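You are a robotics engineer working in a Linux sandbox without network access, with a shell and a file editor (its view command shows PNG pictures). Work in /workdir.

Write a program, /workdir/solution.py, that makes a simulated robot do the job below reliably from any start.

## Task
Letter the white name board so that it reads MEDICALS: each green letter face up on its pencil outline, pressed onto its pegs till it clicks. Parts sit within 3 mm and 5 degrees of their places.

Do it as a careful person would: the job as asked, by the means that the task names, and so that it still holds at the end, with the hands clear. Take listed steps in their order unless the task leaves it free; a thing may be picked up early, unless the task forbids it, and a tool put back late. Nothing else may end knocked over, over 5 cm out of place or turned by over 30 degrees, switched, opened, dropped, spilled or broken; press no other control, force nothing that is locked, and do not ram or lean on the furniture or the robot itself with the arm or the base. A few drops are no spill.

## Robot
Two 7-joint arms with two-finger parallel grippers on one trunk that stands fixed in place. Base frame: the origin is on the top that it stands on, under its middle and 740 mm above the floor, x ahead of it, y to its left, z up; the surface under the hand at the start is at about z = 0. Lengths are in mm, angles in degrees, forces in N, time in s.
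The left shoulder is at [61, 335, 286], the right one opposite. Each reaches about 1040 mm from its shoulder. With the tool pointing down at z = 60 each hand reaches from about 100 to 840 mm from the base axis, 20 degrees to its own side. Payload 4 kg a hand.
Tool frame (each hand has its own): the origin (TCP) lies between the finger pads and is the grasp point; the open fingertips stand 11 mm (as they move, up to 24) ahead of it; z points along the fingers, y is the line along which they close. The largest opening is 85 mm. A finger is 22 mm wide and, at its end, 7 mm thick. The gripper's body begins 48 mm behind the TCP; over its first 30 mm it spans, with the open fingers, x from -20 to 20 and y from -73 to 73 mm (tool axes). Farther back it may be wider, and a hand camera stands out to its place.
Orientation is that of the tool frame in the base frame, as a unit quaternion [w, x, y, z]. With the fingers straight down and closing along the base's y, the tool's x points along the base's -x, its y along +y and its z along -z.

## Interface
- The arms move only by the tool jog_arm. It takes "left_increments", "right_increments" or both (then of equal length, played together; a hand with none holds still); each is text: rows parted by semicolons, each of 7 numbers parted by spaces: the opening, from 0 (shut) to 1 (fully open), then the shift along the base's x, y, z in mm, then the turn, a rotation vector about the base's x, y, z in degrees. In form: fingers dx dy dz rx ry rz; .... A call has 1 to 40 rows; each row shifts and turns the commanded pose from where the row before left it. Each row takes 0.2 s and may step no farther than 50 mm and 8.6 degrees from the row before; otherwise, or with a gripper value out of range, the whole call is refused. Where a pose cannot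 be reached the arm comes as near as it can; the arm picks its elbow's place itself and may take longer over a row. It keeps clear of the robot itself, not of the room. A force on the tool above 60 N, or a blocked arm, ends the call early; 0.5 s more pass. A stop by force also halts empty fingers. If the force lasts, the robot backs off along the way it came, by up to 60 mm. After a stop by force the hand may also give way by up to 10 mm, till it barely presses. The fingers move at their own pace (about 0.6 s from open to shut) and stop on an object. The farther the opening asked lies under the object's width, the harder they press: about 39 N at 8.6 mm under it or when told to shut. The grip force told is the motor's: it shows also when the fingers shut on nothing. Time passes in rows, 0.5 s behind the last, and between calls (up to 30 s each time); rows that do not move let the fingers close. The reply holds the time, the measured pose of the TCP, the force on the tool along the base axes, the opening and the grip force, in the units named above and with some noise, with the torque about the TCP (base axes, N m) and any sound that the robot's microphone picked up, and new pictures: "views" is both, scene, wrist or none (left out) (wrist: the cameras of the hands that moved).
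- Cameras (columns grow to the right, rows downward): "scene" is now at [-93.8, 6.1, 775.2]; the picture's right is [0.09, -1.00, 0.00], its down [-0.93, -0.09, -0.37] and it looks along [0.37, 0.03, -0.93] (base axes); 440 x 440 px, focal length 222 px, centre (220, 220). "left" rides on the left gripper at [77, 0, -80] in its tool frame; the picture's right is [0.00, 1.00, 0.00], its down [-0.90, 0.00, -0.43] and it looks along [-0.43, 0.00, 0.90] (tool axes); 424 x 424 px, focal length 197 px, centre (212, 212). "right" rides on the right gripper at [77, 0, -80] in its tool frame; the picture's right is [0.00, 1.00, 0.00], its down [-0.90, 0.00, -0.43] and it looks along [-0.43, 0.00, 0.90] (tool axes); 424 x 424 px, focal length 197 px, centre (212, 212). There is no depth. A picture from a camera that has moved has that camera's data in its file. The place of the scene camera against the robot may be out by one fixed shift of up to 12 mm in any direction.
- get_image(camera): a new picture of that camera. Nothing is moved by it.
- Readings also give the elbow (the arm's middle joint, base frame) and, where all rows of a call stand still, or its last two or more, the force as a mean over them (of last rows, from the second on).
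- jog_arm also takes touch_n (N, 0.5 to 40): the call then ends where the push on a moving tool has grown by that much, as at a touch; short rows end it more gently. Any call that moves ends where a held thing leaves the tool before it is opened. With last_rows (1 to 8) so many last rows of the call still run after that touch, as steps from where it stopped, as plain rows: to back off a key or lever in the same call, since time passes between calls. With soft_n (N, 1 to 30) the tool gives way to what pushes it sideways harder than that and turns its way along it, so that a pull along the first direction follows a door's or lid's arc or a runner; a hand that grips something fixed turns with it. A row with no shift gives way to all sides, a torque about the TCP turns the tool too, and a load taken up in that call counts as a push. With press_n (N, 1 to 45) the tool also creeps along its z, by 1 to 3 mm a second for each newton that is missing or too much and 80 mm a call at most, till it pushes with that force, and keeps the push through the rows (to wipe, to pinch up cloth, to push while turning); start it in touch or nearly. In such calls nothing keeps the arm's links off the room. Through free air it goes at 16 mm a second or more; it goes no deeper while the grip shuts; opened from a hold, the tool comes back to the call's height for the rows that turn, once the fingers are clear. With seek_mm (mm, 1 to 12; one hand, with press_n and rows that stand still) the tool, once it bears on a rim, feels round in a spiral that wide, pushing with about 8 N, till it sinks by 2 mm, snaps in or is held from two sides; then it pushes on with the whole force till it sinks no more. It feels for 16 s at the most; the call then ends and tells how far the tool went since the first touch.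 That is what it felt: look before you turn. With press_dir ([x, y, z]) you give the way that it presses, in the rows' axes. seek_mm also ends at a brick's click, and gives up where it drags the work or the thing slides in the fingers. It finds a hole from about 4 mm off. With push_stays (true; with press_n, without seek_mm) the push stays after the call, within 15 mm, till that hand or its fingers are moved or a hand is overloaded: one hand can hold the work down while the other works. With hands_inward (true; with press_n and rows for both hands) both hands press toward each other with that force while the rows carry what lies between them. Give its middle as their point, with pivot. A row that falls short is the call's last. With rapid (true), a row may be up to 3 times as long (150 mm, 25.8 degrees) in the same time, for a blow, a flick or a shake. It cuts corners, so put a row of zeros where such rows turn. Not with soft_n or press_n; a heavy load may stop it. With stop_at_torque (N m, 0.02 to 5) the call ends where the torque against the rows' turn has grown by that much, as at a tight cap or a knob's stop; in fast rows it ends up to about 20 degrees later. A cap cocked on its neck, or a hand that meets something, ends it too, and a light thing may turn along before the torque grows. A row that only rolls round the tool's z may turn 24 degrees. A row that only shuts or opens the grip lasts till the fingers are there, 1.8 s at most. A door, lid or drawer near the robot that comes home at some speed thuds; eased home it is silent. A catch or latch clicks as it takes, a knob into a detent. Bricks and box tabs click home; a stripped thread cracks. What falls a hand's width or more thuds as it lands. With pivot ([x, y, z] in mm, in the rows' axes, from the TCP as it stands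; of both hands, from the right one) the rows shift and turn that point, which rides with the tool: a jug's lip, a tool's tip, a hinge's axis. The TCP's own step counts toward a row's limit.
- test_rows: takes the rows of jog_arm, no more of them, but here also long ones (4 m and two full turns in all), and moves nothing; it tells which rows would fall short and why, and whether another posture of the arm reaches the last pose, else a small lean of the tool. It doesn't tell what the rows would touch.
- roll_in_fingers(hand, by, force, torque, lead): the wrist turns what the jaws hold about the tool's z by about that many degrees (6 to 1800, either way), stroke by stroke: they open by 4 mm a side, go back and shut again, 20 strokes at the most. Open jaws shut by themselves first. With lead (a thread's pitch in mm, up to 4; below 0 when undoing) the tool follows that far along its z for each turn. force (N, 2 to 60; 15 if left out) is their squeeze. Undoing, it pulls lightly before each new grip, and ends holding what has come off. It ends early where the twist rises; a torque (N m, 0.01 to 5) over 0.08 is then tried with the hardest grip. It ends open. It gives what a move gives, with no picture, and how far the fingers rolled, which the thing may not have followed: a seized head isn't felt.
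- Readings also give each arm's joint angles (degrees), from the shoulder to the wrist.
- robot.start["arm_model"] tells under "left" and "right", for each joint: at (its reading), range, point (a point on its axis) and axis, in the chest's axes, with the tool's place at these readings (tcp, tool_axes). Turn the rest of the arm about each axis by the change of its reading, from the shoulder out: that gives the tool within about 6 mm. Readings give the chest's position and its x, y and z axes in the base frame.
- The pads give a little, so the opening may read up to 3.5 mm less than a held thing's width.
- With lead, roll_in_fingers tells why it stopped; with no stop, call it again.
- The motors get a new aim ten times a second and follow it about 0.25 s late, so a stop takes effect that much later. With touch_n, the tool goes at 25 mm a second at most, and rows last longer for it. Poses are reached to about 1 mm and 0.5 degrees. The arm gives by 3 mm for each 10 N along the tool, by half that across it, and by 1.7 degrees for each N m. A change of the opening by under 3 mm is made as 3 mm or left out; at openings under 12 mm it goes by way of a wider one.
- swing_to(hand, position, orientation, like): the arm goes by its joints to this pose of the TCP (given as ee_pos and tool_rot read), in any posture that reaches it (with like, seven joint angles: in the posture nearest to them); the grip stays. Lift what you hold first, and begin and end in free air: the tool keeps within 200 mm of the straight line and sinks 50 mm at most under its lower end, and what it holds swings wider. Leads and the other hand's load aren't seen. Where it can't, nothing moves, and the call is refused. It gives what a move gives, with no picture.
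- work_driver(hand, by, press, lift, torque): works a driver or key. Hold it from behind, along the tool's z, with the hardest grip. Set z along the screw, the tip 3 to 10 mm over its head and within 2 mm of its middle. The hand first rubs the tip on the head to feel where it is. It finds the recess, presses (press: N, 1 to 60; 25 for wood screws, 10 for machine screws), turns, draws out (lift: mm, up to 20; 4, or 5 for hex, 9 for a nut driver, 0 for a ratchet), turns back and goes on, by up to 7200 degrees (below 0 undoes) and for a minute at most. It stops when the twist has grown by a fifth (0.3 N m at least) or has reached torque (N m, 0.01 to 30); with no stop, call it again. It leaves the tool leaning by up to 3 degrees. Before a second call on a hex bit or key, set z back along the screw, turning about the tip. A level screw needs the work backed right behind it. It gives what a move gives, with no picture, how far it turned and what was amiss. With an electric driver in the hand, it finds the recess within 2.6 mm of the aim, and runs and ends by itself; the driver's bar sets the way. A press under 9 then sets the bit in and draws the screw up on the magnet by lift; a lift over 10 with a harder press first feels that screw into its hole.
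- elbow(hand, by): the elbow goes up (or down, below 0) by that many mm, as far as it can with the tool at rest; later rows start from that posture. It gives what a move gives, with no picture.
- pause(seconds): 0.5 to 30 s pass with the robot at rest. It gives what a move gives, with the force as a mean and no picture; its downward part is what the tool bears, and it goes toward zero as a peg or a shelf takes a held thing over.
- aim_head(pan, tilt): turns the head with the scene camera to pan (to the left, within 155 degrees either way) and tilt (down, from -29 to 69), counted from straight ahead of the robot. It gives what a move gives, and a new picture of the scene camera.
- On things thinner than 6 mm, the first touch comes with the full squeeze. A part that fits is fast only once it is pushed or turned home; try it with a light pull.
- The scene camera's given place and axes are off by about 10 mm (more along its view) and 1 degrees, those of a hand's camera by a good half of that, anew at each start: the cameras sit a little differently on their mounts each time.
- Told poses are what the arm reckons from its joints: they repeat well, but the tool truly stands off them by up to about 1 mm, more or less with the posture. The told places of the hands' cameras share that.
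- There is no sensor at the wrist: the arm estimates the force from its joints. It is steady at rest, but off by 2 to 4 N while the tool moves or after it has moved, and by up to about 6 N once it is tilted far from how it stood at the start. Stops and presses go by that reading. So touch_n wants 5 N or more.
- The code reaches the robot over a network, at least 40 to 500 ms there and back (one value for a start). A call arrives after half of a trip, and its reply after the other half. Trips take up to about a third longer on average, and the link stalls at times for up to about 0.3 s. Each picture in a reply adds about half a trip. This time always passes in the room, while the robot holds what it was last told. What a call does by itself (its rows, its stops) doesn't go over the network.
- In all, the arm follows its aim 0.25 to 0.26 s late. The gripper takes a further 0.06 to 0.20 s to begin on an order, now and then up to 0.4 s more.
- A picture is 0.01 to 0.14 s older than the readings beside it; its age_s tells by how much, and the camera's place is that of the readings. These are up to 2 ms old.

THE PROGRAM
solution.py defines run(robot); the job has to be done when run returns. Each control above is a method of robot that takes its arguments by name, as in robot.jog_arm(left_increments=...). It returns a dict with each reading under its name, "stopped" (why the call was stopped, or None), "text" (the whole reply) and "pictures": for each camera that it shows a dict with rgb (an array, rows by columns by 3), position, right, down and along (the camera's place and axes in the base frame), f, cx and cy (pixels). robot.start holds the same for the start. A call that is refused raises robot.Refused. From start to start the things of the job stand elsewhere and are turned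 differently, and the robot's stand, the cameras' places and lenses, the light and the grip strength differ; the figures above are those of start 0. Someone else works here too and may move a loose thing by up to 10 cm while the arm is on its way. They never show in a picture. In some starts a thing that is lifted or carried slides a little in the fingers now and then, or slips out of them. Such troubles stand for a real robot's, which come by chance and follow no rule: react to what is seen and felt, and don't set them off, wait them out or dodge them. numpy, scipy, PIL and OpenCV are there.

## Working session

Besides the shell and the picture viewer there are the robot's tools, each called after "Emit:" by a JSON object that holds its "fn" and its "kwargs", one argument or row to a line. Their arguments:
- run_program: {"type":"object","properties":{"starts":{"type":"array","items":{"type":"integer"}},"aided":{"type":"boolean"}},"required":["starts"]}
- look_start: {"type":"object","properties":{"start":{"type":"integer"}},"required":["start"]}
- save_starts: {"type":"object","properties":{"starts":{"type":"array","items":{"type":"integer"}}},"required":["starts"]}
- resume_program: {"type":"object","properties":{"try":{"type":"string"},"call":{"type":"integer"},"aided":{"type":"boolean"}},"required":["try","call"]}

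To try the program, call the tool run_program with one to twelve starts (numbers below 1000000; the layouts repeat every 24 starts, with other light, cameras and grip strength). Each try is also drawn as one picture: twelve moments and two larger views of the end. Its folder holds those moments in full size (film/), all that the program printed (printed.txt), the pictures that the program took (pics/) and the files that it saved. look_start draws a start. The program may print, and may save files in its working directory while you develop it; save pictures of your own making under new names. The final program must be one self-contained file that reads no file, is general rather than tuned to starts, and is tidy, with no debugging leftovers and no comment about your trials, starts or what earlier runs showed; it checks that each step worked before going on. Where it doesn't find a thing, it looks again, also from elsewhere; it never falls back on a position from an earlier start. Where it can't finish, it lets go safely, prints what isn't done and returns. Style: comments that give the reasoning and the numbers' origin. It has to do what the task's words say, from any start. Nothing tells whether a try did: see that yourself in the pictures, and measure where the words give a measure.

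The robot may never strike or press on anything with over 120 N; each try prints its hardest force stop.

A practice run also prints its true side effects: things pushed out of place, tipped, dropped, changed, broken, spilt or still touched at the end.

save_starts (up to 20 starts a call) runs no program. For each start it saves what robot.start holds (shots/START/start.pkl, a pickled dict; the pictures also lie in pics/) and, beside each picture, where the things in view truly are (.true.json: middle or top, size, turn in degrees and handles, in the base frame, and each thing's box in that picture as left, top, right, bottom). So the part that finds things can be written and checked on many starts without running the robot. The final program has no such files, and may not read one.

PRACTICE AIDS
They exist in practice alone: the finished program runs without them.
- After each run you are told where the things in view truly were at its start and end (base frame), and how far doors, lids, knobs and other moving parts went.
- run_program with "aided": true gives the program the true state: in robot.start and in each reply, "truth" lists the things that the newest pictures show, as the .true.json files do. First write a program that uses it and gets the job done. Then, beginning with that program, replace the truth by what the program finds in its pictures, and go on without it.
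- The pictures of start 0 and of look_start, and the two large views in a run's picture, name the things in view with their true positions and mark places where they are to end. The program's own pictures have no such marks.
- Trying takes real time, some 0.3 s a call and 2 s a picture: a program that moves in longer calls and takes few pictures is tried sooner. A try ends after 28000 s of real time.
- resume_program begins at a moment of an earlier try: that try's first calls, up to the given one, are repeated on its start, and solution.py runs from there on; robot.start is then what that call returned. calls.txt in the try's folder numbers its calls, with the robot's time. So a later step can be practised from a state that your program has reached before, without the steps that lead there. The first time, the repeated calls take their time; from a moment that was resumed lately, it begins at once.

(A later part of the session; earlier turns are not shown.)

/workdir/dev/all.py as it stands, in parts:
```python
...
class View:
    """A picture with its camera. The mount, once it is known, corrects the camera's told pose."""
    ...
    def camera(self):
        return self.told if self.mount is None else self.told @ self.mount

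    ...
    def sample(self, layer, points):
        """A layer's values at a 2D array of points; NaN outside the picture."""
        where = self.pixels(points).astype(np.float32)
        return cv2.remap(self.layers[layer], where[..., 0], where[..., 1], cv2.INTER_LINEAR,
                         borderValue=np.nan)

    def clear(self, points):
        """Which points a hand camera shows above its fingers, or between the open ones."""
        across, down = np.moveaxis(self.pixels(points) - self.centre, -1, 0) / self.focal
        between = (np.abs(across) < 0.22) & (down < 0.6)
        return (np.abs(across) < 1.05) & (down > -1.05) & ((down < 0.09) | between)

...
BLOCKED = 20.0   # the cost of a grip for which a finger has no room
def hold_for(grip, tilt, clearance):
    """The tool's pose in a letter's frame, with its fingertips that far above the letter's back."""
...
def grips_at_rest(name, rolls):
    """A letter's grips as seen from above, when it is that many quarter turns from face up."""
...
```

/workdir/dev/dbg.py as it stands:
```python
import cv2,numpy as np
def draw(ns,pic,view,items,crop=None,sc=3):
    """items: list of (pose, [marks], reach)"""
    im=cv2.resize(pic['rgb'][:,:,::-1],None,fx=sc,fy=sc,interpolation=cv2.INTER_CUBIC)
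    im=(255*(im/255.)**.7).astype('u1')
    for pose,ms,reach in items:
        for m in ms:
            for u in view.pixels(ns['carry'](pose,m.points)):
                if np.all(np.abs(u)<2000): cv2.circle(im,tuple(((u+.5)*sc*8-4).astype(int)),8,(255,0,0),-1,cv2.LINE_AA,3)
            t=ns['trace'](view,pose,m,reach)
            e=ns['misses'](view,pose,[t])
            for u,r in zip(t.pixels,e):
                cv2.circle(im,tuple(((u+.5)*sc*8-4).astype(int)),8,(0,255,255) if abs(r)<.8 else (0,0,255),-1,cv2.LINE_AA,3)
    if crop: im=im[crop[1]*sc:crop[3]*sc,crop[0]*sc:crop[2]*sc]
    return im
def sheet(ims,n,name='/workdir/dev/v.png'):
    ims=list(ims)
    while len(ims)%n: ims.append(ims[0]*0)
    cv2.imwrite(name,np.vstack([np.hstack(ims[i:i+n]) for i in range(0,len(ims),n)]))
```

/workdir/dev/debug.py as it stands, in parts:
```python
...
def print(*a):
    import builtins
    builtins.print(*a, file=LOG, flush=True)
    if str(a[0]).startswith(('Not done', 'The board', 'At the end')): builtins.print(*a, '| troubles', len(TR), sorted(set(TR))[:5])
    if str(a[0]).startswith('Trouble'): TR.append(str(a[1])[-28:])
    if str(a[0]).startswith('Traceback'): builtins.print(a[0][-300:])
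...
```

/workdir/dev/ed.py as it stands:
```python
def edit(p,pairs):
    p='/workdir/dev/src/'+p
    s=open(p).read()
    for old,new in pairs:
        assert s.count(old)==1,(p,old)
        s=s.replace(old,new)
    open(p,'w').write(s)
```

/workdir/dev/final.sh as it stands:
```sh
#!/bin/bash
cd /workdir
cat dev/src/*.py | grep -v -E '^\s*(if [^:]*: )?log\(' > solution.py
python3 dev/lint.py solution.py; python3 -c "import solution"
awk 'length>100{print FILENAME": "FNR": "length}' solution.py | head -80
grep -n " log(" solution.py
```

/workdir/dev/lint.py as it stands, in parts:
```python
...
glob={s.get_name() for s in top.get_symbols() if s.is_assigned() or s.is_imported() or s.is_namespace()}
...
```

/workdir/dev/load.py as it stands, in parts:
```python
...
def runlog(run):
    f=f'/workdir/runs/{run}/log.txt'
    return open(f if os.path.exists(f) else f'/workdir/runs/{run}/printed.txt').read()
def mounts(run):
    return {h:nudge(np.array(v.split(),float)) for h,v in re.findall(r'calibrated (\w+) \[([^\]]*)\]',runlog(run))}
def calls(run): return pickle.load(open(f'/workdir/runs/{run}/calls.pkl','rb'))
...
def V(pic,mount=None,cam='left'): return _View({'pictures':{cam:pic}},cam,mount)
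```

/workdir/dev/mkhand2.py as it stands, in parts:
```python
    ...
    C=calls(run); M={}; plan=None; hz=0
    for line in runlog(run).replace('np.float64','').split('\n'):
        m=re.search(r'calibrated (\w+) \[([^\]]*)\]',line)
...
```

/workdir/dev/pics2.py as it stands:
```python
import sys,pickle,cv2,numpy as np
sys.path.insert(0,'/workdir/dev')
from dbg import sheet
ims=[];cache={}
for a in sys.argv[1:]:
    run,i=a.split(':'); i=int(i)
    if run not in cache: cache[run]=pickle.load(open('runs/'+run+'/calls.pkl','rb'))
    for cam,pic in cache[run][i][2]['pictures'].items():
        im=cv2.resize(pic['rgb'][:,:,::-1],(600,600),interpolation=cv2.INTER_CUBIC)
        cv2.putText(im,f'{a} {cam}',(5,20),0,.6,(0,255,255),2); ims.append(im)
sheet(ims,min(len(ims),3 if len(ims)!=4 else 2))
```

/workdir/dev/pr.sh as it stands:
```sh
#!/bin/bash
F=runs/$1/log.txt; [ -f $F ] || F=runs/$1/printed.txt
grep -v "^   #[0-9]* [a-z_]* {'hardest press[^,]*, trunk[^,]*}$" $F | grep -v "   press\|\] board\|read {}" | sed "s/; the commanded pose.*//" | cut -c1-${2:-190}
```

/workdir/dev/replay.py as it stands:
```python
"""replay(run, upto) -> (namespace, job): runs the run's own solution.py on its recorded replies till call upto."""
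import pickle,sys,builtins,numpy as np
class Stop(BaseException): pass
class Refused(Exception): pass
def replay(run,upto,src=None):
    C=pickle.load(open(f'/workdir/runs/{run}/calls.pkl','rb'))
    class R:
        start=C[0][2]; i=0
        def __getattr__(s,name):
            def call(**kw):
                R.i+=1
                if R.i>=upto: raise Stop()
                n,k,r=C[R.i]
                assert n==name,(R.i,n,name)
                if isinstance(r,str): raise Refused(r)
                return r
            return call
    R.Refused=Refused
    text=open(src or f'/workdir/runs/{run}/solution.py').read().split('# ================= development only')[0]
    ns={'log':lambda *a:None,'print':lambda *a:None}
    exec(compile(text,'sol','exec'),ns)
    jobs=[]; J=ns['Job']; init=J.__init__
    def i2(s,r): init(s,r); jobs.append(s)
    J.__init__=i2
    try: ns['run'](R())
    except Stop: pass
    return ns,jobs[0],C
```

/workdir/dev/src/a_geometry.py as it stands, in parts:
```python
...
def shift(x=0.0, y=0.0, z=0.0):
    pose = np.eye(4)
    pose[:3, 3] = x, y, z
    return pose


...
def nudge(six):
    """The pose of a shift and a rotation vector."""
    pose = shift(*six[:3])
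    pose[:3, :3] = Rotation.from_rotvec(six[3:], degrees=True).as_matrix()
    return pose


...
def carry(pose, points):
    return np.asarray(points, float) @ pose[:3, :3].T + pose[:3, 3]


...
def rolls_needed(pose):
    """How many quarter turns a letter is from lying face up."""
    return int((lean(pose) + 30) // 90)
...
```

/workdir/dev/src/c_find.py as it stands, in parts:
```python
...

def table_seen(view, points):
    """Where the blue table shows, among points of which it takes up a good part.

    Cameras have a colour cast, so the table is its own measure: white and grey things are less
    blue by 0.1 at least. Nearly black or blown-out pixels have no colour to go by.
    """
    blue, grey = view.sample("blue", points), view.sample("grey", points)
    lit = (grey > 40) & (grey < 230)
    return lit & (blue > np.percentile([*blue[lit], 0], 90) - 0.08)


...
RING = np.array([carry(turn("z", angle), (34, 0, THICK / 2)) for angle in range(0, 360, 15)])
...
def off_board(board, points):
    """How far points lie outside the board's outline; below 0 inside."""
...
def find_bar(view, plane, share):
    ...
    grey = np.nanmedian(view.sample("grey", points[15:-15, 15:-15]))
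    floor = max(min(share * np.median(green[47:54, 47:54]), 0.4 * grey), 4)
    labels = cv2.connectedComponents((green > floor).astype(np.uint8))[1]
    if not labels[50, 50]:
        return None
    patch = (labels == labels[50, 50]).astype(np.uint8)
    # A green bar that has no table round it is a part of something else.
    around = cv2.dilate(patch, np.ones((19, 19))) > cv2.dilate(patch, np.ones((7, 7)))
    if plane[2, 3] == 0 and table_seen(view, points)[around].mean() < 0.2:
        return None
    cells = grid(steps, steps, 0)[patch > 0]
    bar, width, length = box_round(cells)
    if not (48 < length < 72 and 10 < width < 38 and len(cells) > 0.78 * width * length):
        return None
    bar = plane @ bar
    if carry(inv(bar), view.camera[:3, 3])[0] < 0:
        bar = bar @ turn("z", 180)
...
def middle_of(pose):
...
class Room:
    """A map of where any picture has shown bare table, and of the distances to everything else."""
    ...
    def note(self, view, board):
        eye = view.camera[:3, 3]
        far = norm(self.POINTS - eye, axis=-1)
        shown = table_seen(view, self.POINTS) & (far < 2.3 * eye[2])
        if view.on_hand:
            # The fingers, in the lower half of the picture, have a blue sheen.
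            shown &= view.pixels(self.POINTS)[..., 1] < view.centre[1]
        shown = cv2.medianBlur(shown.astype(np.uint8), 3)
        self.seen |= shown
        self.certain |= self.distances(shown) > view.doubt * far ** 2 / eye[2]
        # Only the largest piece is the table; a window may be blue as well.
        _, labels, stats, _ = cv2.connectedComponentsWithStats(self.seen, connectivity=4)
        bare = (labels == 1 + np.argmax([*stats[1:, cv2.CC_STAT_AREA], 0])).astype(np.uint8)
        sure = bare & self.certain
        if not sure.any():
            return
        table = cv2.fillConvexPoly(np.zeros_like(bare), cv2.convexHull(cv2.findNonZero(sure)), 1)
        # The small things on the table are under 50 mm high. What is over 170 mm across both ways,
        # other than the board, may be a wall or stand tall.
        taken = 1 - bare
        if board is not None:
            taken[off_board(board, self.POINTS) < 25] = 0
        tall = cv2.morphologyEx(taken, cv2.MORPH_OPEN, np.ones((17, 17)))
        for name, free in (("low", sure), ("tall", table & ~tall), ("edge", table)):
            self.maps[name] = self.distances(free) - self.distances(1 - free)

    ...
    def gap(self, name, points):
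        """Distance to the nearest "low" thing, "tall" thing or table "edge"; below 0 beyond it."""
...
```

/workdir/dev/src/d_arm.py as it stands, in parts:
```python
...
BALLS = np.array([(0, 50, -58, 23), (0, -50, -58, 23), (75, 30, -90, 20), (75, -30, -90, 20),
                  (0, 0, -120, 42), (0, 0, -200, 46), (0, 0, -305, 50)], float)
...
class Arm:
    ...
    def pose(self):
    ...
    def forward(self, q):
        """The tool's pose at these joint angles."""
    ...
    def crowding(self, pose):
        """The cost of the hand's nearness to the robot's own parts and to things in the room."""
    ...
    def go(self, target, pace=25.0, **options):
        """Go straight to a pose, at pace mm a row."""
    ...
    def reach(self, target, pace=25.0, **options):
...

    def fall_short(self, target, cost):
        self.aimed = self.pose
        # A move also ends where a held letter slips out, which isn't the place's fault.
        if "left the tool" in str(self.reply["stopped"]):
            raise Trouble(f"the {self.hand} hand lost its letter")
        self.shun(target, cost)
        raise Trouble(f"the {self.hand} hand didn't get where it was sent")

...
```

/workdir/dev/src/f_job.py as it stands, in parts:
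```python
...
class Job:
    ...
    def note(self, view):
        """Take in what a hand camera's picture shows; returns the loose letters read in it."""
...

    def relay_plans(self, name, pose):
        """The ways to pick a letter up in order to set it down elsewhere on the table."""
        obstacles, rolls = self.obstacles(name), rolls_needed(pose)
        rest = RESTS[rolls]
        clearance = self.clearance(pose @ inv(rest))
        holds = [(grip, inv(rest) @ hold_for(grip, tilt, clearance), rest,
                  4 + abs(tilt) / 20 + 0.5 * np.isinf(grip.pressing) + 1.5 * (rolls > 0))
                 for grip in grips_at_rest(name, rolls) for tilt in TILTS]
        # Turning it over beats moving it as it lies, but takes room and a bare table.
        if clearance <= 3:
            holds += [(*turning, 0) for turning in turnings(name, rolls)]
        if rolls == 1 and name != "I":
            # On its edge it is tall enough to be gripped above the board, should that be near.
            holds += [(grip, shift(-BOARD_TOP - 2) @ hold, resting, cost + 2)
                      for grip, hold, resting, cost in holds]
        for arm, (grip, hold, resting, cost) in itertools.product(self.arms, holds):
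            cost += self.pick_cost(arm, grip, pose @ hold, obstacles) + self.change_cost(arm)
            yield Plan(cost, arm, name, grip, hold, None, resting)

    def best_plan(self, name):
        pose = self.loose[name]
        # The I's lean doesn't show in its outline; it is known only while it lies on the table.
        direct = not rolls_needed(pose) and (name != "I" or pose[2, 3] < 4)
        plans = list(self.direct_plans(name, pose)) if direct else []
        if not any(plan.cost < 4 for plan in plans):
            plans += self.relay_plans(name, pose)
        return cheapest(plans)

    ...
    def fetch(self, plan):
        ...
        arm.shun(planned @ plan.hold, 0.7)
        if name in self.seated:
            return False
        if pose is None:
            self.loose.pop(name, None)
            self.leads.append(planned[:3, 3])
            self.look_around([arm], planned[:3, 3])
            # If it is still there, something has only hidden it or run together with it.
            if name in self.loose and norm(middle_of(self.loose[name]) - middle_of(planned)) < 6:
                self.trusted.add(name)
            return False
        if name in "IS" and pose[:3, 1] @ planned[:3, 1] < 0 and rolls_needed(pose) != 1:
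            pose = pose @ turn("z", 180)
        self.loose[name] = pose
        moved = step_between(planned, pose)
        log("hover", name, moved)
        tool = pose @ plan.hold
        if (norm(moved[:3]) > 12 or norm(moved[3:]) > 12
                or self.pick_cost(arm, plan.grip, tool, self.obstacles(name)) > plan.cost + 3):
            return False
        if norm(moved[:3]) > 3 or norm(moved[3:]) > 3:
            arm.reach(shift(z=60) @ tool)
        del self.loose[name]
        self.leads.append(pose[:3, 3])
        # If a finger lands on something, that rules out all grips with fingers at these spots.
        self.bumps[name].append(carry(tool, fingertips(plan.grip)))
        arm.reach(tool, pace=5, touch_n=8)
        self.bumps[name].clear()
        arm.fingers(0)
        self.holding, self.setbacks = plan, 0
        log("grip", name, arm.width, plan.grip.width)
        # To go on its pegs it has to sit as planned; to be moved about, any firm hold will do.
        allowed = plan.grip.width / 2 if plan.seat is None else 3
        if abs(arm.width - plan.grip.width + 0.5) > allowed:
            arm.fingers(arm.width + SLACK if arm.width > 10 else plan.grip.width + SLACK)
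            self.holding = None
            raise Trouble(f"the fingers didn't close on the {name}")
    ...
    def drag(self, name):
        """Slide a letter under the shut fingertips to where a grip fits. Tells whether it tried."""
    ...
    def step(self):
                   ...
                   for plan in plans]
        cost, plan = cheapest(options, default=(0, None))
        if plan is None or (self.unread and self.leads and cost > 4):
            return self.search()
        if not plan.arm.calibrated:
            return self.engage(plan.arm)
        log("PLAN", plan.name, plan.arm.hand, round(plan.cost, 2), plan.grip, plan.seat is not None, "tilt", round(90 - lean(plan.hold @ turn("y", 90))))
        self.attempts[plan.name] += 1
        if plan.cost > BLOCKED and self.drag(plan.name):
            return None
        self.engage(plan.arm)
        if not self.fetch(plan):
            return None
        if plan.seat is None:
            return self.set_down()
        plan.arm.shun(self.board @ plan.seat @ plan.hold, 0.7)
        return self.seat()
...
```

View /workdir/dev/v.png

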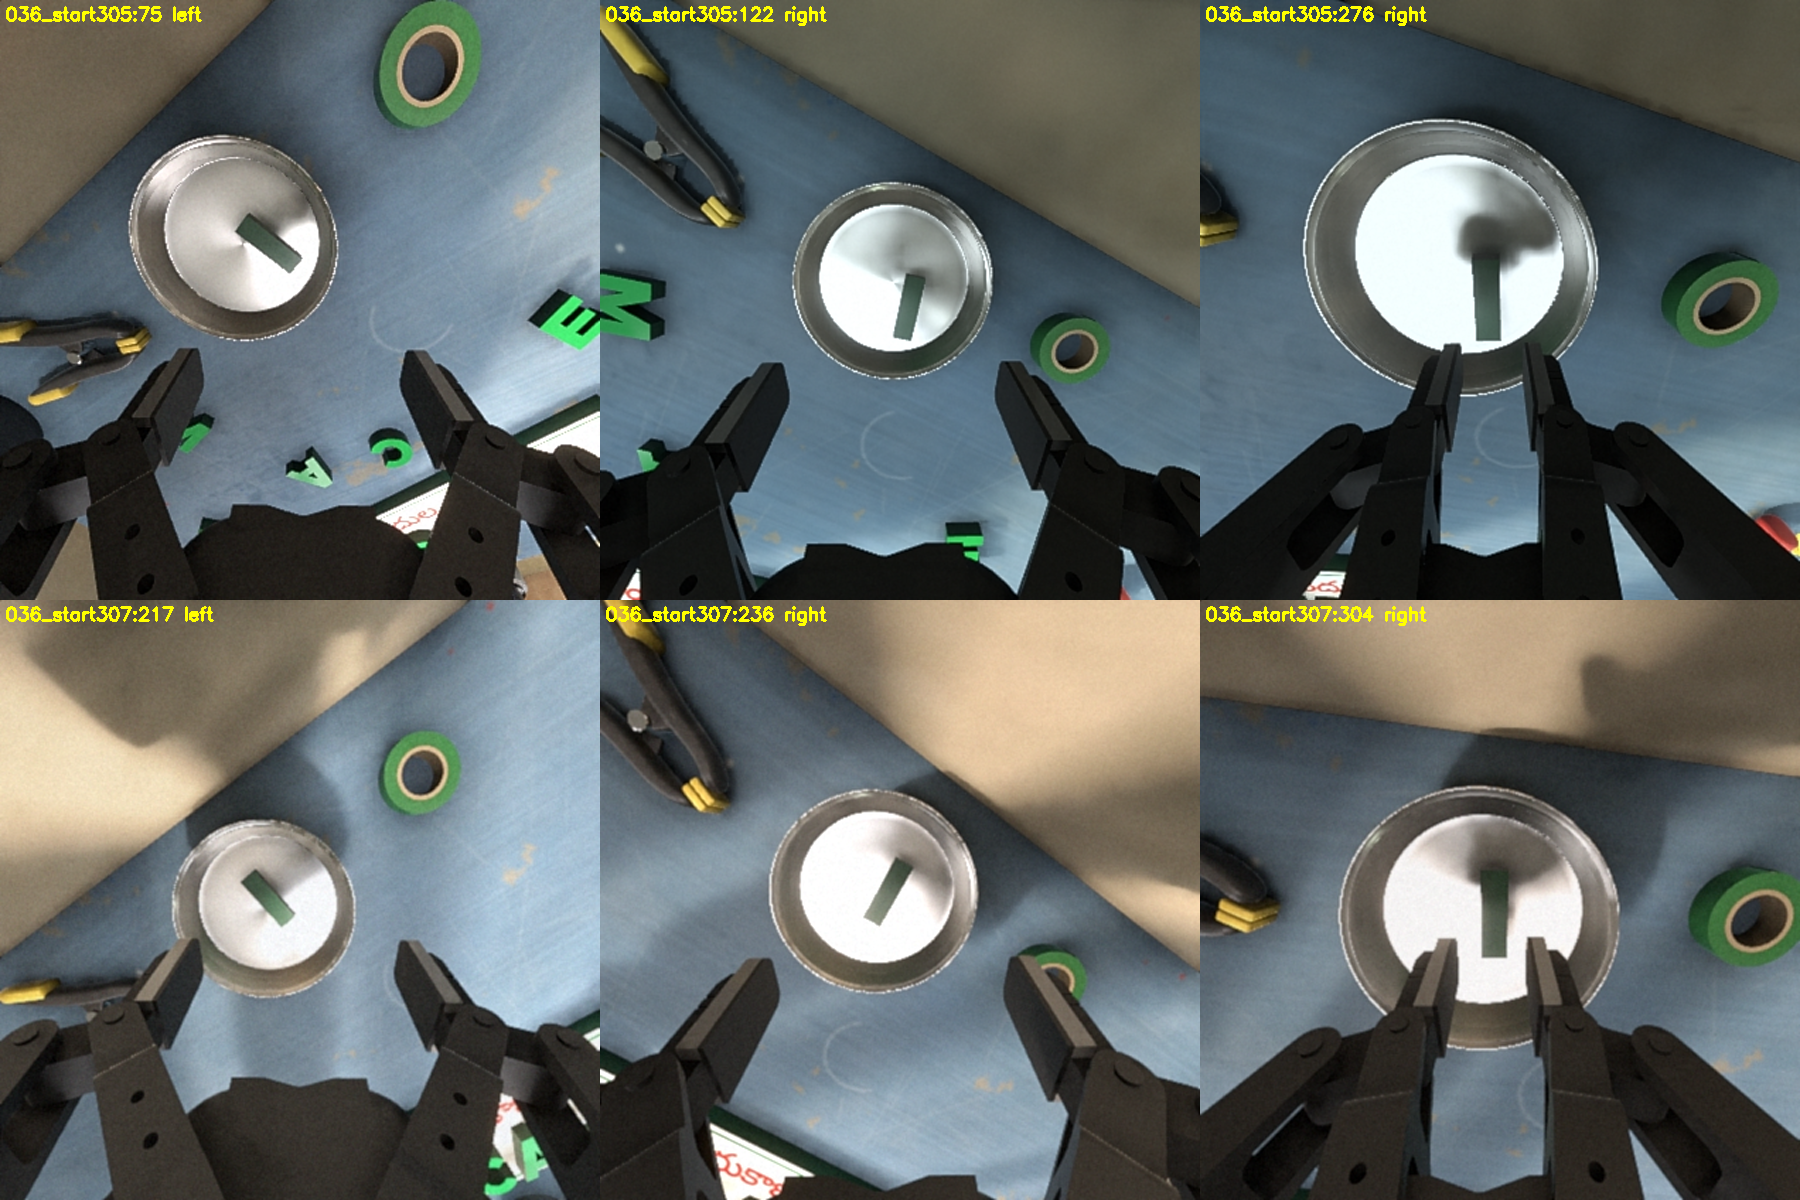

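```bash
cd /workdir; cat > dev/t53.py <<'E'
import sys; sys.path.insert(0,'dev')
from replay import *
np.set_printoptions(precision=0,suppress=True,linewidth=200)
for run,i in (('036_start305',77),('036_start305',274),('036_start307',218),('036_start307',302)):
    ns,job,C=replay(run,i)
    m=ns['middle_of'](job.loose['I']); print(run,i,m,job.room.gap('low',m))
    print(job.room.gap('low',m+np.array([(d,0,0) for d in range(-100,101,10)])))
    print(job.room.gap('low',m+np.array([(0,d,0) for d in range(-100,101,10)])))
E
python3 dev/t53.py; dev/pr.sh 036_start303 200 | grep -v "holes\|section\|lies\|\] via" | grep -B9 -A5 "force on\|60 N\|above" | sed 's/np.float64//g' | cut -c1-200 | head -50
```

```text
036_start305 77 [626. -38.   6.] -28.0
[ 60.  50.  40.  30.  20.  10. -10. -20. -20. -22. -28. -36. -44. -50. -44. -42. -36. -28. -20. -10.  10.]
[ 44.  52.  42.  32.  22.  14.  10. -10. -20. -22. -28. -36. -44. -40. -30. -20. -10.  10.  14.  22.  32.]
036_start305 274 [623. -46.   6.] -14.0
[ 72.  62.  52.  42.  32.  22.  14.  10. -10. -10. -14. -14. -10. -10. -10. -14. -22. -28. -22. -14. -10.]
[ 42.  50.  58.  50.  40.  30.  20.  10. -10. -10. -14. -22. -14. -10.  10.  10. -10. -10.  10.  20.  28.]
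036_start307 218 [542.  25.   6.] -40.0
[ 66.  58.  50.  40.  30.  20.  10. -10. -20. -30. -40. -50. -54. -50. -42. -36. -28. -20. -10.  10.  10.]
[ 44.  36.  28.  20.  10. -10. -14. -22. -32. -40. -40. -40. -32. -22. -14. -10.  10.  20.  30.  40.  50.]
036_start307 302 [544.  22.   6.] -20.0
[ 70.  60.  50.  40.  30.  20.  10. -10. -20. -20. -20. -20. -20. -22. -28. -28. -22. -14. -10.  10.  10.]
[ 52.  44.  36.  28.  20.  10. -10.  10.  10. -10. -20. -30. -40. -32. -22. -14. -10.  10.  20.  30.  40.]
[255 t591] read {'D': ([491.4, 147.5, 16.0], 180)}
[255 t591] hover D [ 0.45  0.22  0.    0.    0.   -0.17]
[257 t597] grip D 58.8 56.92346131809131
[258 t598] spot [555.4   89.53  42.26] -67.91997821289543
   DROP at [601.8, 260.2, 119.7]
   #260 swing_to {'stopped': 'DROPPED: the held thing left the tool'}
Trouble: the left hand lost its letter
[264 t614] read {'I': ([694.4, 298.2, 6.2], 90)}
[264 t614] PLAN I left 3.24 Grip(x=0, y=0, heading=0, width=54, pressing=inf) False tilt 60
   #273 swing_to {'stopped': 'stopped (left hand): the force on the tool passed its limit at 60 N (the readings are from after the stop)
   POSTURE [ 4.  41.4 -1.2 71.9  0.5 55.7 72.5] [ 6.58 51.72  0.   52.16 -0.   76.12 87.25]
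Trouble: the left hand didn't get where it was sent
[277 t646] read {'I': ([422.3, -207.6, 6.2], 90)}
[277 t646] PLAN I right 0.7 Grip(x=0, y=0, heading=0, width=54, pressing=inf) False tilt 60
[280 t650] read {'I': ([437.0, -210.5, 6.2], 90)}
--
[338 t788] hand I 0.97 0.96 1.00 [ 0. -0. -0. -0.  0. -0.]
[338 t788] miss I [ -0.57  -0.37 -43.95   0.12   0.08   0.04]
[340 t790] hand I 0.99 0.97 1.00 [-0.  0.  0. -0. -0. -0.]
[340 t790] miss I [-0.11  0.07 -0.05  0.16 -0.2  -0.06]
[342 t795] touch I [ 0.51  0.43  0.95 -0.16  0.03  0.14] 4.9
   #345 jog_arm {'heard': 'snap'}
[349 t804] PLAN L left 6.0 Grip(x=(11.95), y=(4.000000000000001), heading=90, width=(11.64), pressing=inf) False tilt 0
[355 t813] read {'L': ([379.4, 31.3, 16.0], 180)}
[355 t813] PLAN D left 6.6 Grip(x=0, y=0, heading=270, width=16.0, pressing=inf) False tilt 0
   #356 swing_to {'stopped': 'stopped (left hand): the force on the tool passed its limit at 60 N (the readings are from after the stop)
Trouble: the left hand didn't get where it was sent
[356 t816] PLAN D left 7.02 Grip(x=0, y=0, heading=270, width=16.0, pressing=inf) False tilt 0
[359 t821] hover D [0. 0. 0. 0. 0. 0.]
[361 t827] grip D 16.0 16.0
[362 t828] spot [548.61 192.12   6.25] 80.0
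```

```bash
cd /workdir; python3 - <<'E'
import pickle,numpy as np
C=pickle.load(open('runs/036_start303/calls.pkl','rb'))
for i in list(range(264,275))+[355,356,357,358]:
    n,kw,r=C[i]
    if isinstance(r,dict) and 'left_ee_pos' in r: print(i,n,kw.get('hand'),np.round(kw.get('position',0)),r['left_ee_pos'],r['left_contact_force'],r['left_joint angles'])
E
dev/pr.sh 036_start303 200 | grep -E "^\[(26[0-9]|27[0-4]) " | cut -c1-150; python3 dev/pics2.py 036_start303:264 036_start303:272 036_start303:359
```

```text
265 swing_to left [682. 280.  97.] [682.5, 280.6, 96.5] [-0.7, 0.8, -0.2] [17.6, 49.3, -1.0, 79.0, 39.5, 50.3, 80.2]
266 jog_arm None 0 [682.5, 280.6, 96.6] [-0.7, 0.9, -0.4] [17.6, 49.3, -1.0, 79.0, 39.5, 50.3, 80.2]
268 swing_to left [632. 244. 100.] [631.4, 243.6, 99.7] [-0.2, 0.8, -0.9] [10.4, 36.2, 0.0, 106.2, 18.1, 11.8, 41.8]
269 swing_to left [602. 303. 123.] [602.1, 303.0, 122.8] [-1.8, 0.8, 0.3] [1.5, 35.2, -1.4, 133.2, -0.3, -38.3, 0.9]
270 jog_arm None 0 [602.2, 302.8, 122.8] [-1.8, 0.8, 0.3] [1.5, 35.2, -1.3, 133.2, -0.3, -38.3, 0.9]
272 swing_to left [668. 280. 188.] [668.7, 280.5, 187.6] [-2.5, 1.1, -0.4] [3.1, 31.5, -1.7, 92.7, 0.8, 30.8, 43.6]
273 swing_to left [691. 257. 162.] [684.0, 275.9, 173.8] [-9.4, -0.7, 8.0] [4.0, 41.4, -1.2, 71.9, 0.5, 55.7, 72.5]
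274 swing_to left [420. 330. 470.] [419.5, 330.3, 469.7] [-0.3, -0.3, -0.2] [3.1, -1.6, 3.3, 79.4, 0.0, 90.4, 0.3]
356 swing_to left [679. 291.  99.] [670.4, 270.9, 104.7] [-3.5, 0.5, -0.9] [5.4, 51.4, -0.1, 63.8, 0.3, 64.8, 39.0]
357 swing_to left [676. 293. 101.] [676.5, 293.3, 100.9] [-1.7, -1.4, 0.3] [-3.7, 44.6, 0.6, 83.5, -23.6, 41.1, 65.6]
358 jog_arm None 0 [676.6, 293.1, 100.9] [-1.6, -1.4, 0.4] [-3.7, 44.6, 0.6, 83.4, -23.6, 41.0, 65.6]
[264 t614] section -1.31
[264 t614] holes I -0.07
[264 t614] read {'I': ([694.4, 298.2, 6.2], 90)}
[264 t614] PLAN I left 3.24 Grip(x=0, y=0, heading=0, width=54, pressing=inf) False tilt 60
[267 t621] via left 12.35 0.06 0.3 [ 0. -6.  0.  0.  0.  6.  0.]
[271 t629] via left 2.64 0.11 0.35 [  0. -12.   0.   0.   0.  12.   0.]
```

View /workdir/dev/v.png

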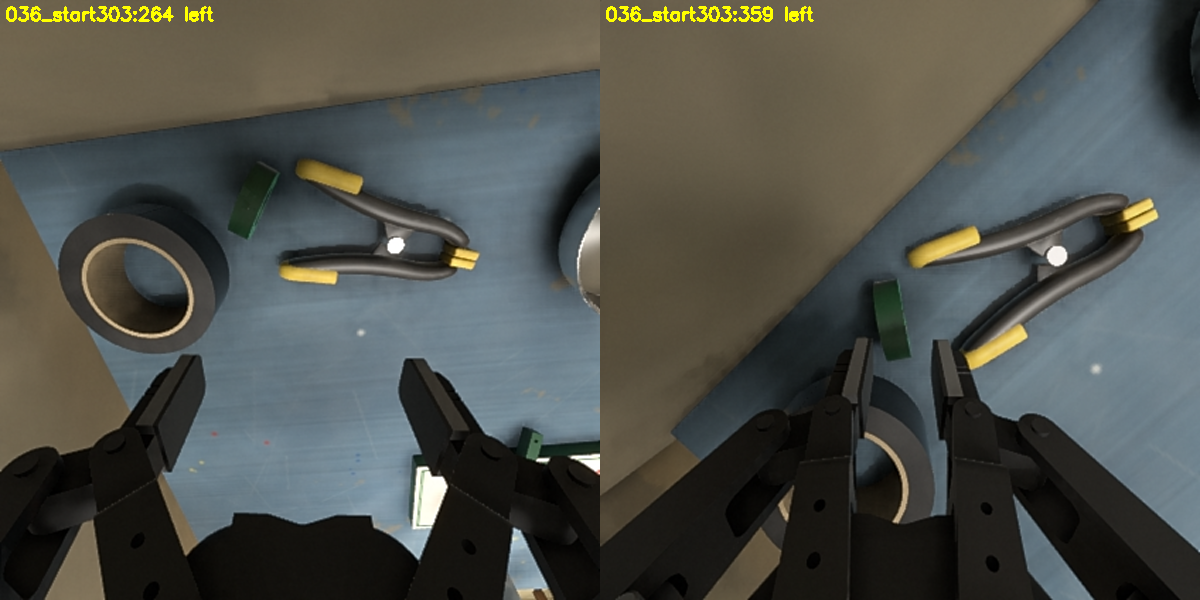

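```bash
cd /workdir; cat > dev/t54.py <<'E'
import sys; sys.path.insert(0,'dev')
from replay import *
np.set_printoptions(precision=0,suppress=True,linewidth=200)
import cv2
for run,i in (('036_start303',273),('036_start303',356)):
    ns,job,C=replay(run,i)
    globals().update({k:v for k,v in ns.items() if k!='print'})
    arm=job.arms[0]; q0=np.array(arm.reply['left_joint angles']); q1=np.array(C[i][1]['like']); qs=np.array(C[i][2]['left_joint angles'])
    print(C[i][2]['text'][:400])
    for nm,q in (('start',q0),('stop',qs),('mid',(q0+q1)/2),('goal',q1)):
        P=arm.forward(q); c=carry(P,BALLS[:,:3]); print(nm,q,P[:3,3],'crowd %.1f'%arm.crowding(P),'xmax',(c[:,0]+BALLS[:,3]),'gap',job.room.gap('tall',c)-BALLS[:,3])
    print(job.room.gap('tall',np.array([(x,280,0) for x in range(680,820,10)])))
    im=np.dstack([job.room.maps[k]>0 for k in ('low','tall','edge')]).astype(np.uint8)*255
    cv2.imwrite('dev/v.png',cv2.resize(im,None,fx=4,fy=4,interpolation=0))
v=View(C[264][2],'left',job.arms[0].mount)
print(v.sample('blue',np.array([[(x,280,0) for x in range(720,800,5)]]))*100)
E
python3 dev/t54.py
```

```text
t: 636.6
left_ee_pos: [684.0, 275.9, 173.8]
left_tool_rot: [-0.051, 0.776, -0.623, 0.082]
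left_contact_force: [-9.4, -0.7, 8.0]
left_moment: [0.12, -0.83, 0.3]
left_grip_width: 85.2
left_finger_force: 0.0
left_joint angles: [4.0, 41.4, -1.2, 71.9, 0.5, 55.7, 72.5]
left_elbow: [338.0, 316.0, 602.0]
right_ee_pos: [420.0, -330.4, 469.9]
right_tool_rot: [-0.001, 0.995, -0.002, 0.103]
right_contact_for
start [ 3. 32. -2. 93.  1. 31. 44.] [669. 282. 188.] crowd 0.0 xmax [633. 702. 675. 716. 660. 631. 590.] gap [137.  49.  96.  74.  96. 132. 150.]
stop [ 4. 41. -1. 72.  0. 56. 72.] [684. 277. 174.] crowd 0.0 xmax [648. 744. 674. 731. 703. 692. 676.] gap [119.  27.  90.  50.  60.  64.  80.]
mid [ 5. 42. -1. 72.  0. 53. 65.] [691. 270. 170.] crowd 0.0 xmax [655. 747. 687. 743. 707. 694. 675.] gap [115.  27.  68.  44.  66.  64.  80.]
goal [ 7. 52.  0. 52. -0. 76. 87.] [691. 257. 162.] crowd 0.0 xmax [664. 764. 676. 736. 733. 737. 741.] gap [107.  43.  76.  22.  50.  46.  42.]
[ 86.  78.  70.  64.  58.  54.  50.  44.  40.  30.  20.  10. -10. -10.]
t: 816.3
left_ee_pos: [670.4, 270.9, 104.7]
left_tool_rot: [-0.001, 0.925, -0.379, -0.001]
left_contact_force: [-3.5, 0.5, -0.9]
left_moment: [-0.21, -0.4, 0.18]
left_grip_width: 85.2
left_finger_force: 0.0
left_joint angles: [5.4, 51.4, -0.1, 63.8, 0.3, 64.8, 39.0]
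left_elbow: [388.1, 303.9, 548.0]
right_ee_pos: [420.0, -330.0, 470.3]
right_tool_rot: [-0.002, 0.995, -0.001, 0.103]
right_contact_f
start [41. 30. -2. 92.  1. 58. -1.] [411.   9. 175.] crowd 0.0 xmax [400. 467. 466. 506. 453. 457. 461.] gap [347. 287. 280. 240. 298. 294. 290.]
stop [ 5. 51. -0. 64.  0. 65. 39.] [671. 273. 105.] crowd 0.1 xmax [659. 729. 723. 765. 713. 717. 721.] gap [119.  21.  50.  58.  58.  54.  50.]
mid [22. 41. -1. 77.  0. 61. 20.] [570. 114. 143.] crowd 0.0 xmax [558. 627. 623. 665. 612. 616. 620.] gap [187. 127. 130.  90. 138. 134. 130.]
goal [ 4. 53.  0. 62. -0. 65. 41.] [679. 291.  99.] crowd 0.6 xmax [666. 737. 730. 773. 721. 725. 729.] gap [107.  17.  58.  44.  38.  34.  30.]
[86. 78. 70. 64. 58. 54. 50. 44. 42. 36. 28. 22. 20. 14.]
[[  9.   9.   9.   9.  10.   8. -17. -15. -15. -16. -16. -16. -16. -16. -16. -16.]]
```

```bash
cd /workdir; cat > dev/t55.py <<'E'
import sys; sys.path.insert(0,'dev')
from replay import *
import cv2
ims=[]
for run,i in (('036_start303',7),('036_start303',130),('036_start303',273),('036_start305',274)):
    ns,job,C=replay(run,i); r=job.room
    a=np.dstack([r.seen*120+r.certain*135]*3).astype(np.uint8)
    a[(r.maps['tall']>0)&(r.seen==0)]=(0,0,160); a[(r.maps['edge']>0)&(r.maps['tall']<0)]=(160,0,0)
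    a[:,95]|=np.array((0,120,0),np.uint8)
    ims.append(cv2.resize(a[10:180,10:130],None,fx=4,fy=4,interpolation=0))
cv2.imwrite('dev/v.png',np.hstack(ims))
E
python3 dev/t55.py
```

```text
(no output)
```

View /workdir/dev/v.png

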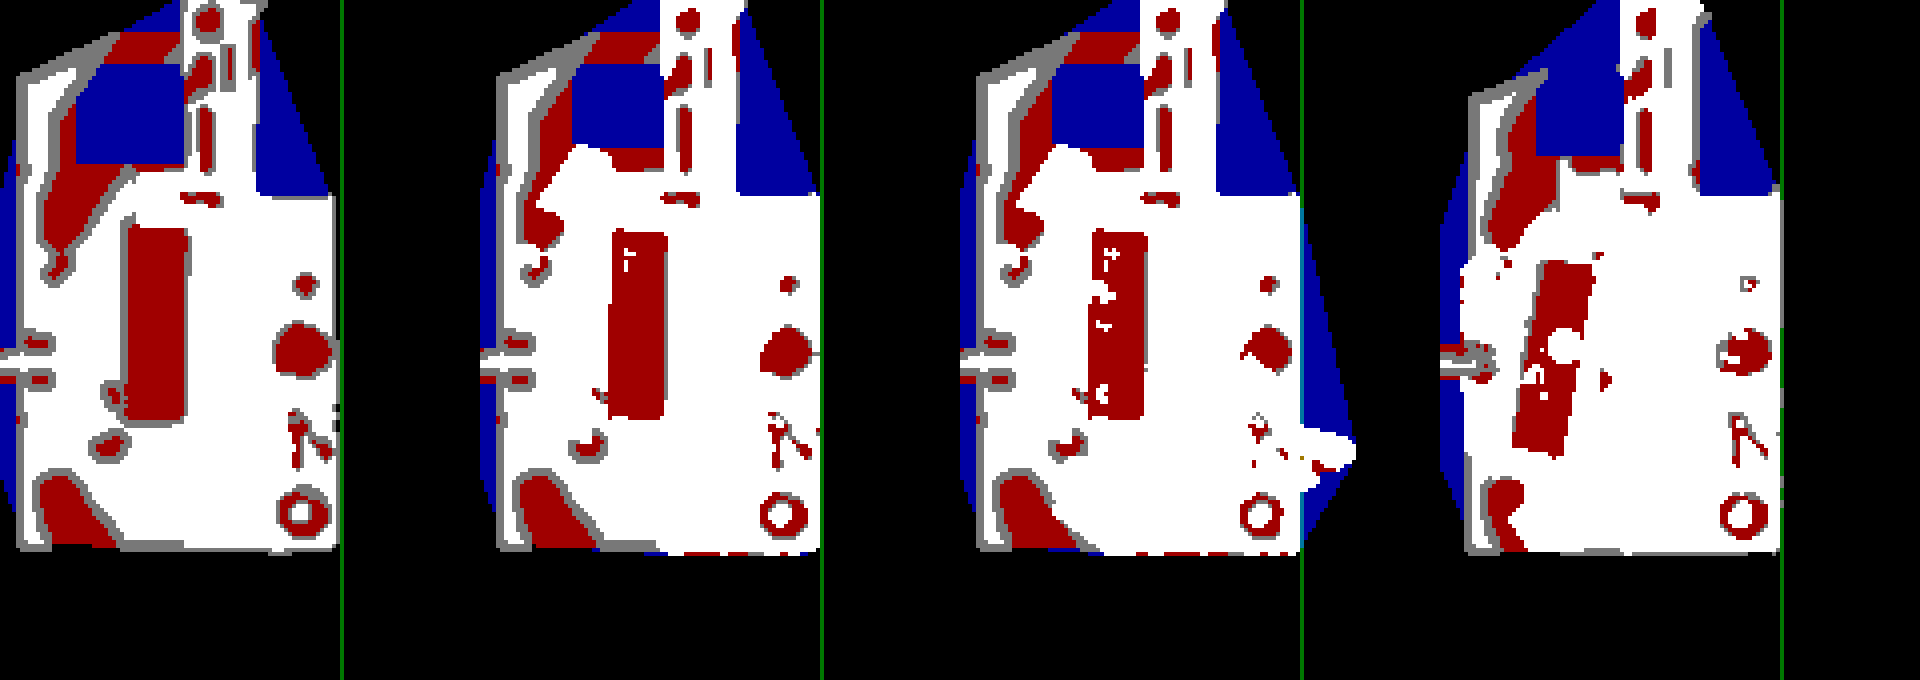

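```bash
cd /workdir; cat > dev/t56.py <<'E'
exec(open('dev/load.py').read())
ims=[]
for run,idx in (('036_start303',(264,267,271)),('036_start305',(122,125,273))):
  C=calls(run); M=mounts(run)
  for i in idx:
    if C[i][0]!='get_image': print(i,C[i][0]); continue
    h=C[i][1]['camera']; p=C[i][2]['pictures'][h]; v=V(p,M[h]); P=Room.POINTS
    blue,grey=v.sample('blue',P),v.sample('grey',P); lit=(grey>40)&(grey<230)
    thr=np.percentile(blue[lit],90)-.08; print(run,i,h,'eye',v.camera[:3,3],'p90 %.2f'%(thr+.08))
    im=p['rgb'][:,:,::-1].copy(); m=(v.layers['blue']>thr)&(v.layers['grey']>40)&(v.layers['grey']<230)
    im2=im.copy(); im2[m]=(255,0,255); ims.append(np.vstack([im,im2]))
cv2.imwrite('dev/v.png',np.hstack(ims))
E
python3 dev/t56.py
```

```text
036_start303 264 left eye [711.33 247.51 239.92] p90 0.12
036_start303 267 left eye [620.3  187.46 129.48] p90 -0.09
036_start303 271 left eye [589.12 304.53 238.68] p90 0.09
036_start305 122 right eye [677.24  -6.82 247.93] p90 0.19
036_start305 125 right eye [594.29  72.19 126.2 ] p90 0.14
036_start305 273 right eye [666.97  17.8  233.54] p90 0.19
```

View /workdir/dev/v.png

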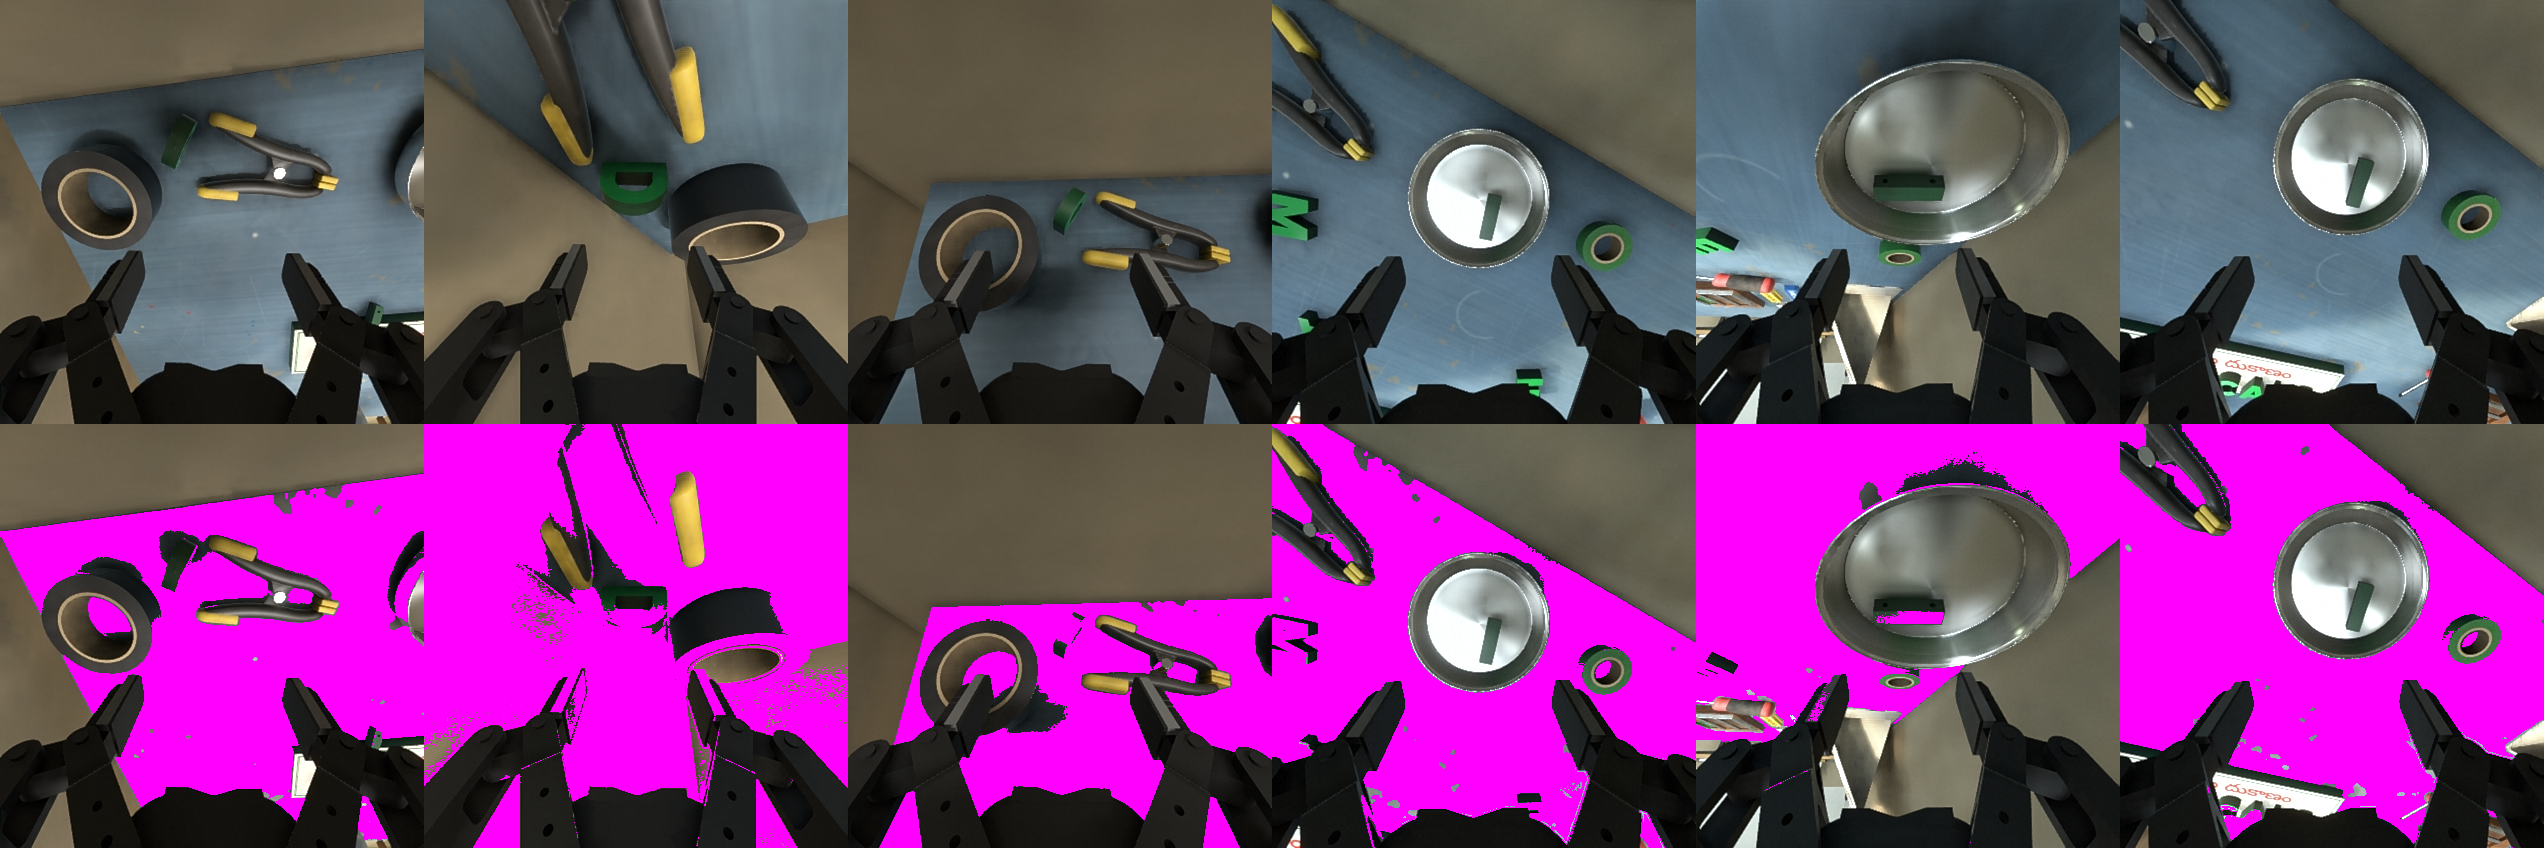

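```bash
cd /workdir; cat > /tmp/e5.py <<'E'
exec(open('/workdir/dev/ed.py').read())
edit('c_find.py',[
('''def table_seen(view, points):
    """Where the blue table shows, among points of which it takes up a good part.
''','''def table_seen(view, points, known=False):
    """Where the blue table shows, among points of which it takes up a good part or a known one.
'''),
('''    return lit & (blue > np.percentile([*blue[lit], 0], 90) - 0.08)
''','''    sample = lit & known if (lit & known).sum() > 50 else lit
    return lit & (blue > np.percentile([*blue[sample], 0], 90) - 0.08)
'''),
('''        shown = table_seen(view, self.POINTS) & (far < 2.3 * eye[2])
''','''        near = far < 2.3 * eye[2]
        shown = near & table_seen(view, self.POINTS, near & (self.certain > 0))
'''),
('''table_seen(view, points)[around].mean() < 0.2:''','''table_seen(view, points)[around].sum() <= 0.2 * around.sum():'''),
])
edit('f_job.py',[
('''    def relay_plans(self, name, pose):''','''    def perched(self, name):
        """Whether a fallen letter lies where the map has no table, as in a dish.

        Its height is unsure then, and a push on it would move what it lies in.
        """
        middle = middle_of(self.loose[name])
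        return (name in self.released and off_board(self.board, middle) > 20
                and np.mean(self.room.gap("low", middle + RING) < 0) > 0.55)

    def relay_plans(self, name, pose):'''),
('''        for arm, (grip, hold, resting, cost) in itertools.product(self.arms, holds):
''','''        if self.perched(name):
            # There may be a rim all round, so the fingers come straight down, as narrow as can be.
            holds = [(grip, inv(rest) @ hold_for(grip, 0, 3.0), rest, 4 + grip.width / 30)
                     for grip in grips_at_rest(name, rolls)]
        for arm, (grip, hold, resting, cost) in itertools.product(self.arms, holds):
'''),
('''        direct = not rolls_needed(pose) and (name != "I" or pose[2, 3] < 4)
''','''        direct = not (rolls_needed(pose) or self.perched(name) or (name == "I" and pose[2, 3] >= 4))
'''),
('''        tool = pose @ plan.hold
        if (norm(moved[:3]) > 12 or norm(moved[3:]) > 12
''','''        tool, perched = pose @ plan.hold, self.perched(name)
        # At an unsure height, a letter seems to shift with the side from which it is seen.
        if (norm(moved[:3]) > (25 if perched else 12) or norm(moved[3:]) > 12
'''),
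('''        arm.reach(tool, pace=5, touch_n=8)
        self.bumps[name].clear()
''','''        if perched:
            arm.feel_down(tool)
        else:
            arm.reach(tool, pace=5, touch_n=8)
        self.bumps[name].clear()
'''),
('''if plan.cost > BLOCKED and self.drag(plan.name):''','''if plan.cost > BLOCKED and not self.perched(plan.name) and self.drag(plan.name):'''),
])
edit('d_arm.py',[
('''    def fall_short(self, target, cost):''','''    def feel_down(self, target):
        """Go down to a pose, or to 2 mm over a floor that lies higher than it was taken to."""
        if self.go(target, pace=2, touch_n=6):
            # A dish's floor is some 15 mm up. Over 20 mm, a finger stands on a rim or a letter.
            if self.pose[2, 3] > target[2, 3] + 20:
                self.fall_short(target, 3)
            self.go(shift(z=2) @ self.pose)

    def fall_short(self, target, cost):'''),
])
E
python3 /tmp/e5.py; dev/final.sh; cat > dev/t57.py <<'E'
exec(open('dev/load.py').read())
import subprocess
# old against new map, on the recorded pictures of several runs
src_old=''.join(open(f).read() for f in sorted(glob.glob('/workdir/dev/src_032/*.py'))); old={'log':log}; exec(src_old,old)
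ims=[]
for run in ['036_start303','036_start305','033_start248','033_start250','033_start246']:
    C=calls(run); M=mounts(run); row=[]
    b=nudge(np.array(re.findall(r'calibrated \w+ \[[^\]]*\] \[([^\]]*)\]',runlog(run))[0].split(),float))
    for R,VV in ((old['Room'],old['View']),(Room,View)):
        r=R()
        for i,(n,kw,rep) in enumerate(C[:280]):
            if isinstance(rep,dict) and n in('start','get_image','aim_head'):
                for cam in rep['pictures']:
                    if i>6 and cam!='scene' and rep.get(cam+'_grip_width',85)<56: continue
                    r.note(VV(rep,cam,M.get(cam) if i>3 else None),b if i else None)
        a=np.dstack([r.seen*120+r.certain*135]*3).astype(np.uint8)
        a[(r.maps['tall']>0)&(r.seen==0)]=(0,0,160); a[(r.maps['edge']>0)&(r.maps['tall']<0)]=(160,0,0)
        row.append(cv2.resize(a[10:200,10:140],None,fx=2.5,fy=2.5,interpolation=0))
    ims.append(np.vstack(row))
cv2.imwrite('dev/v.png',np.hstack(ims))
E
python3 dev/t57.py
```

```text
(no output)
```

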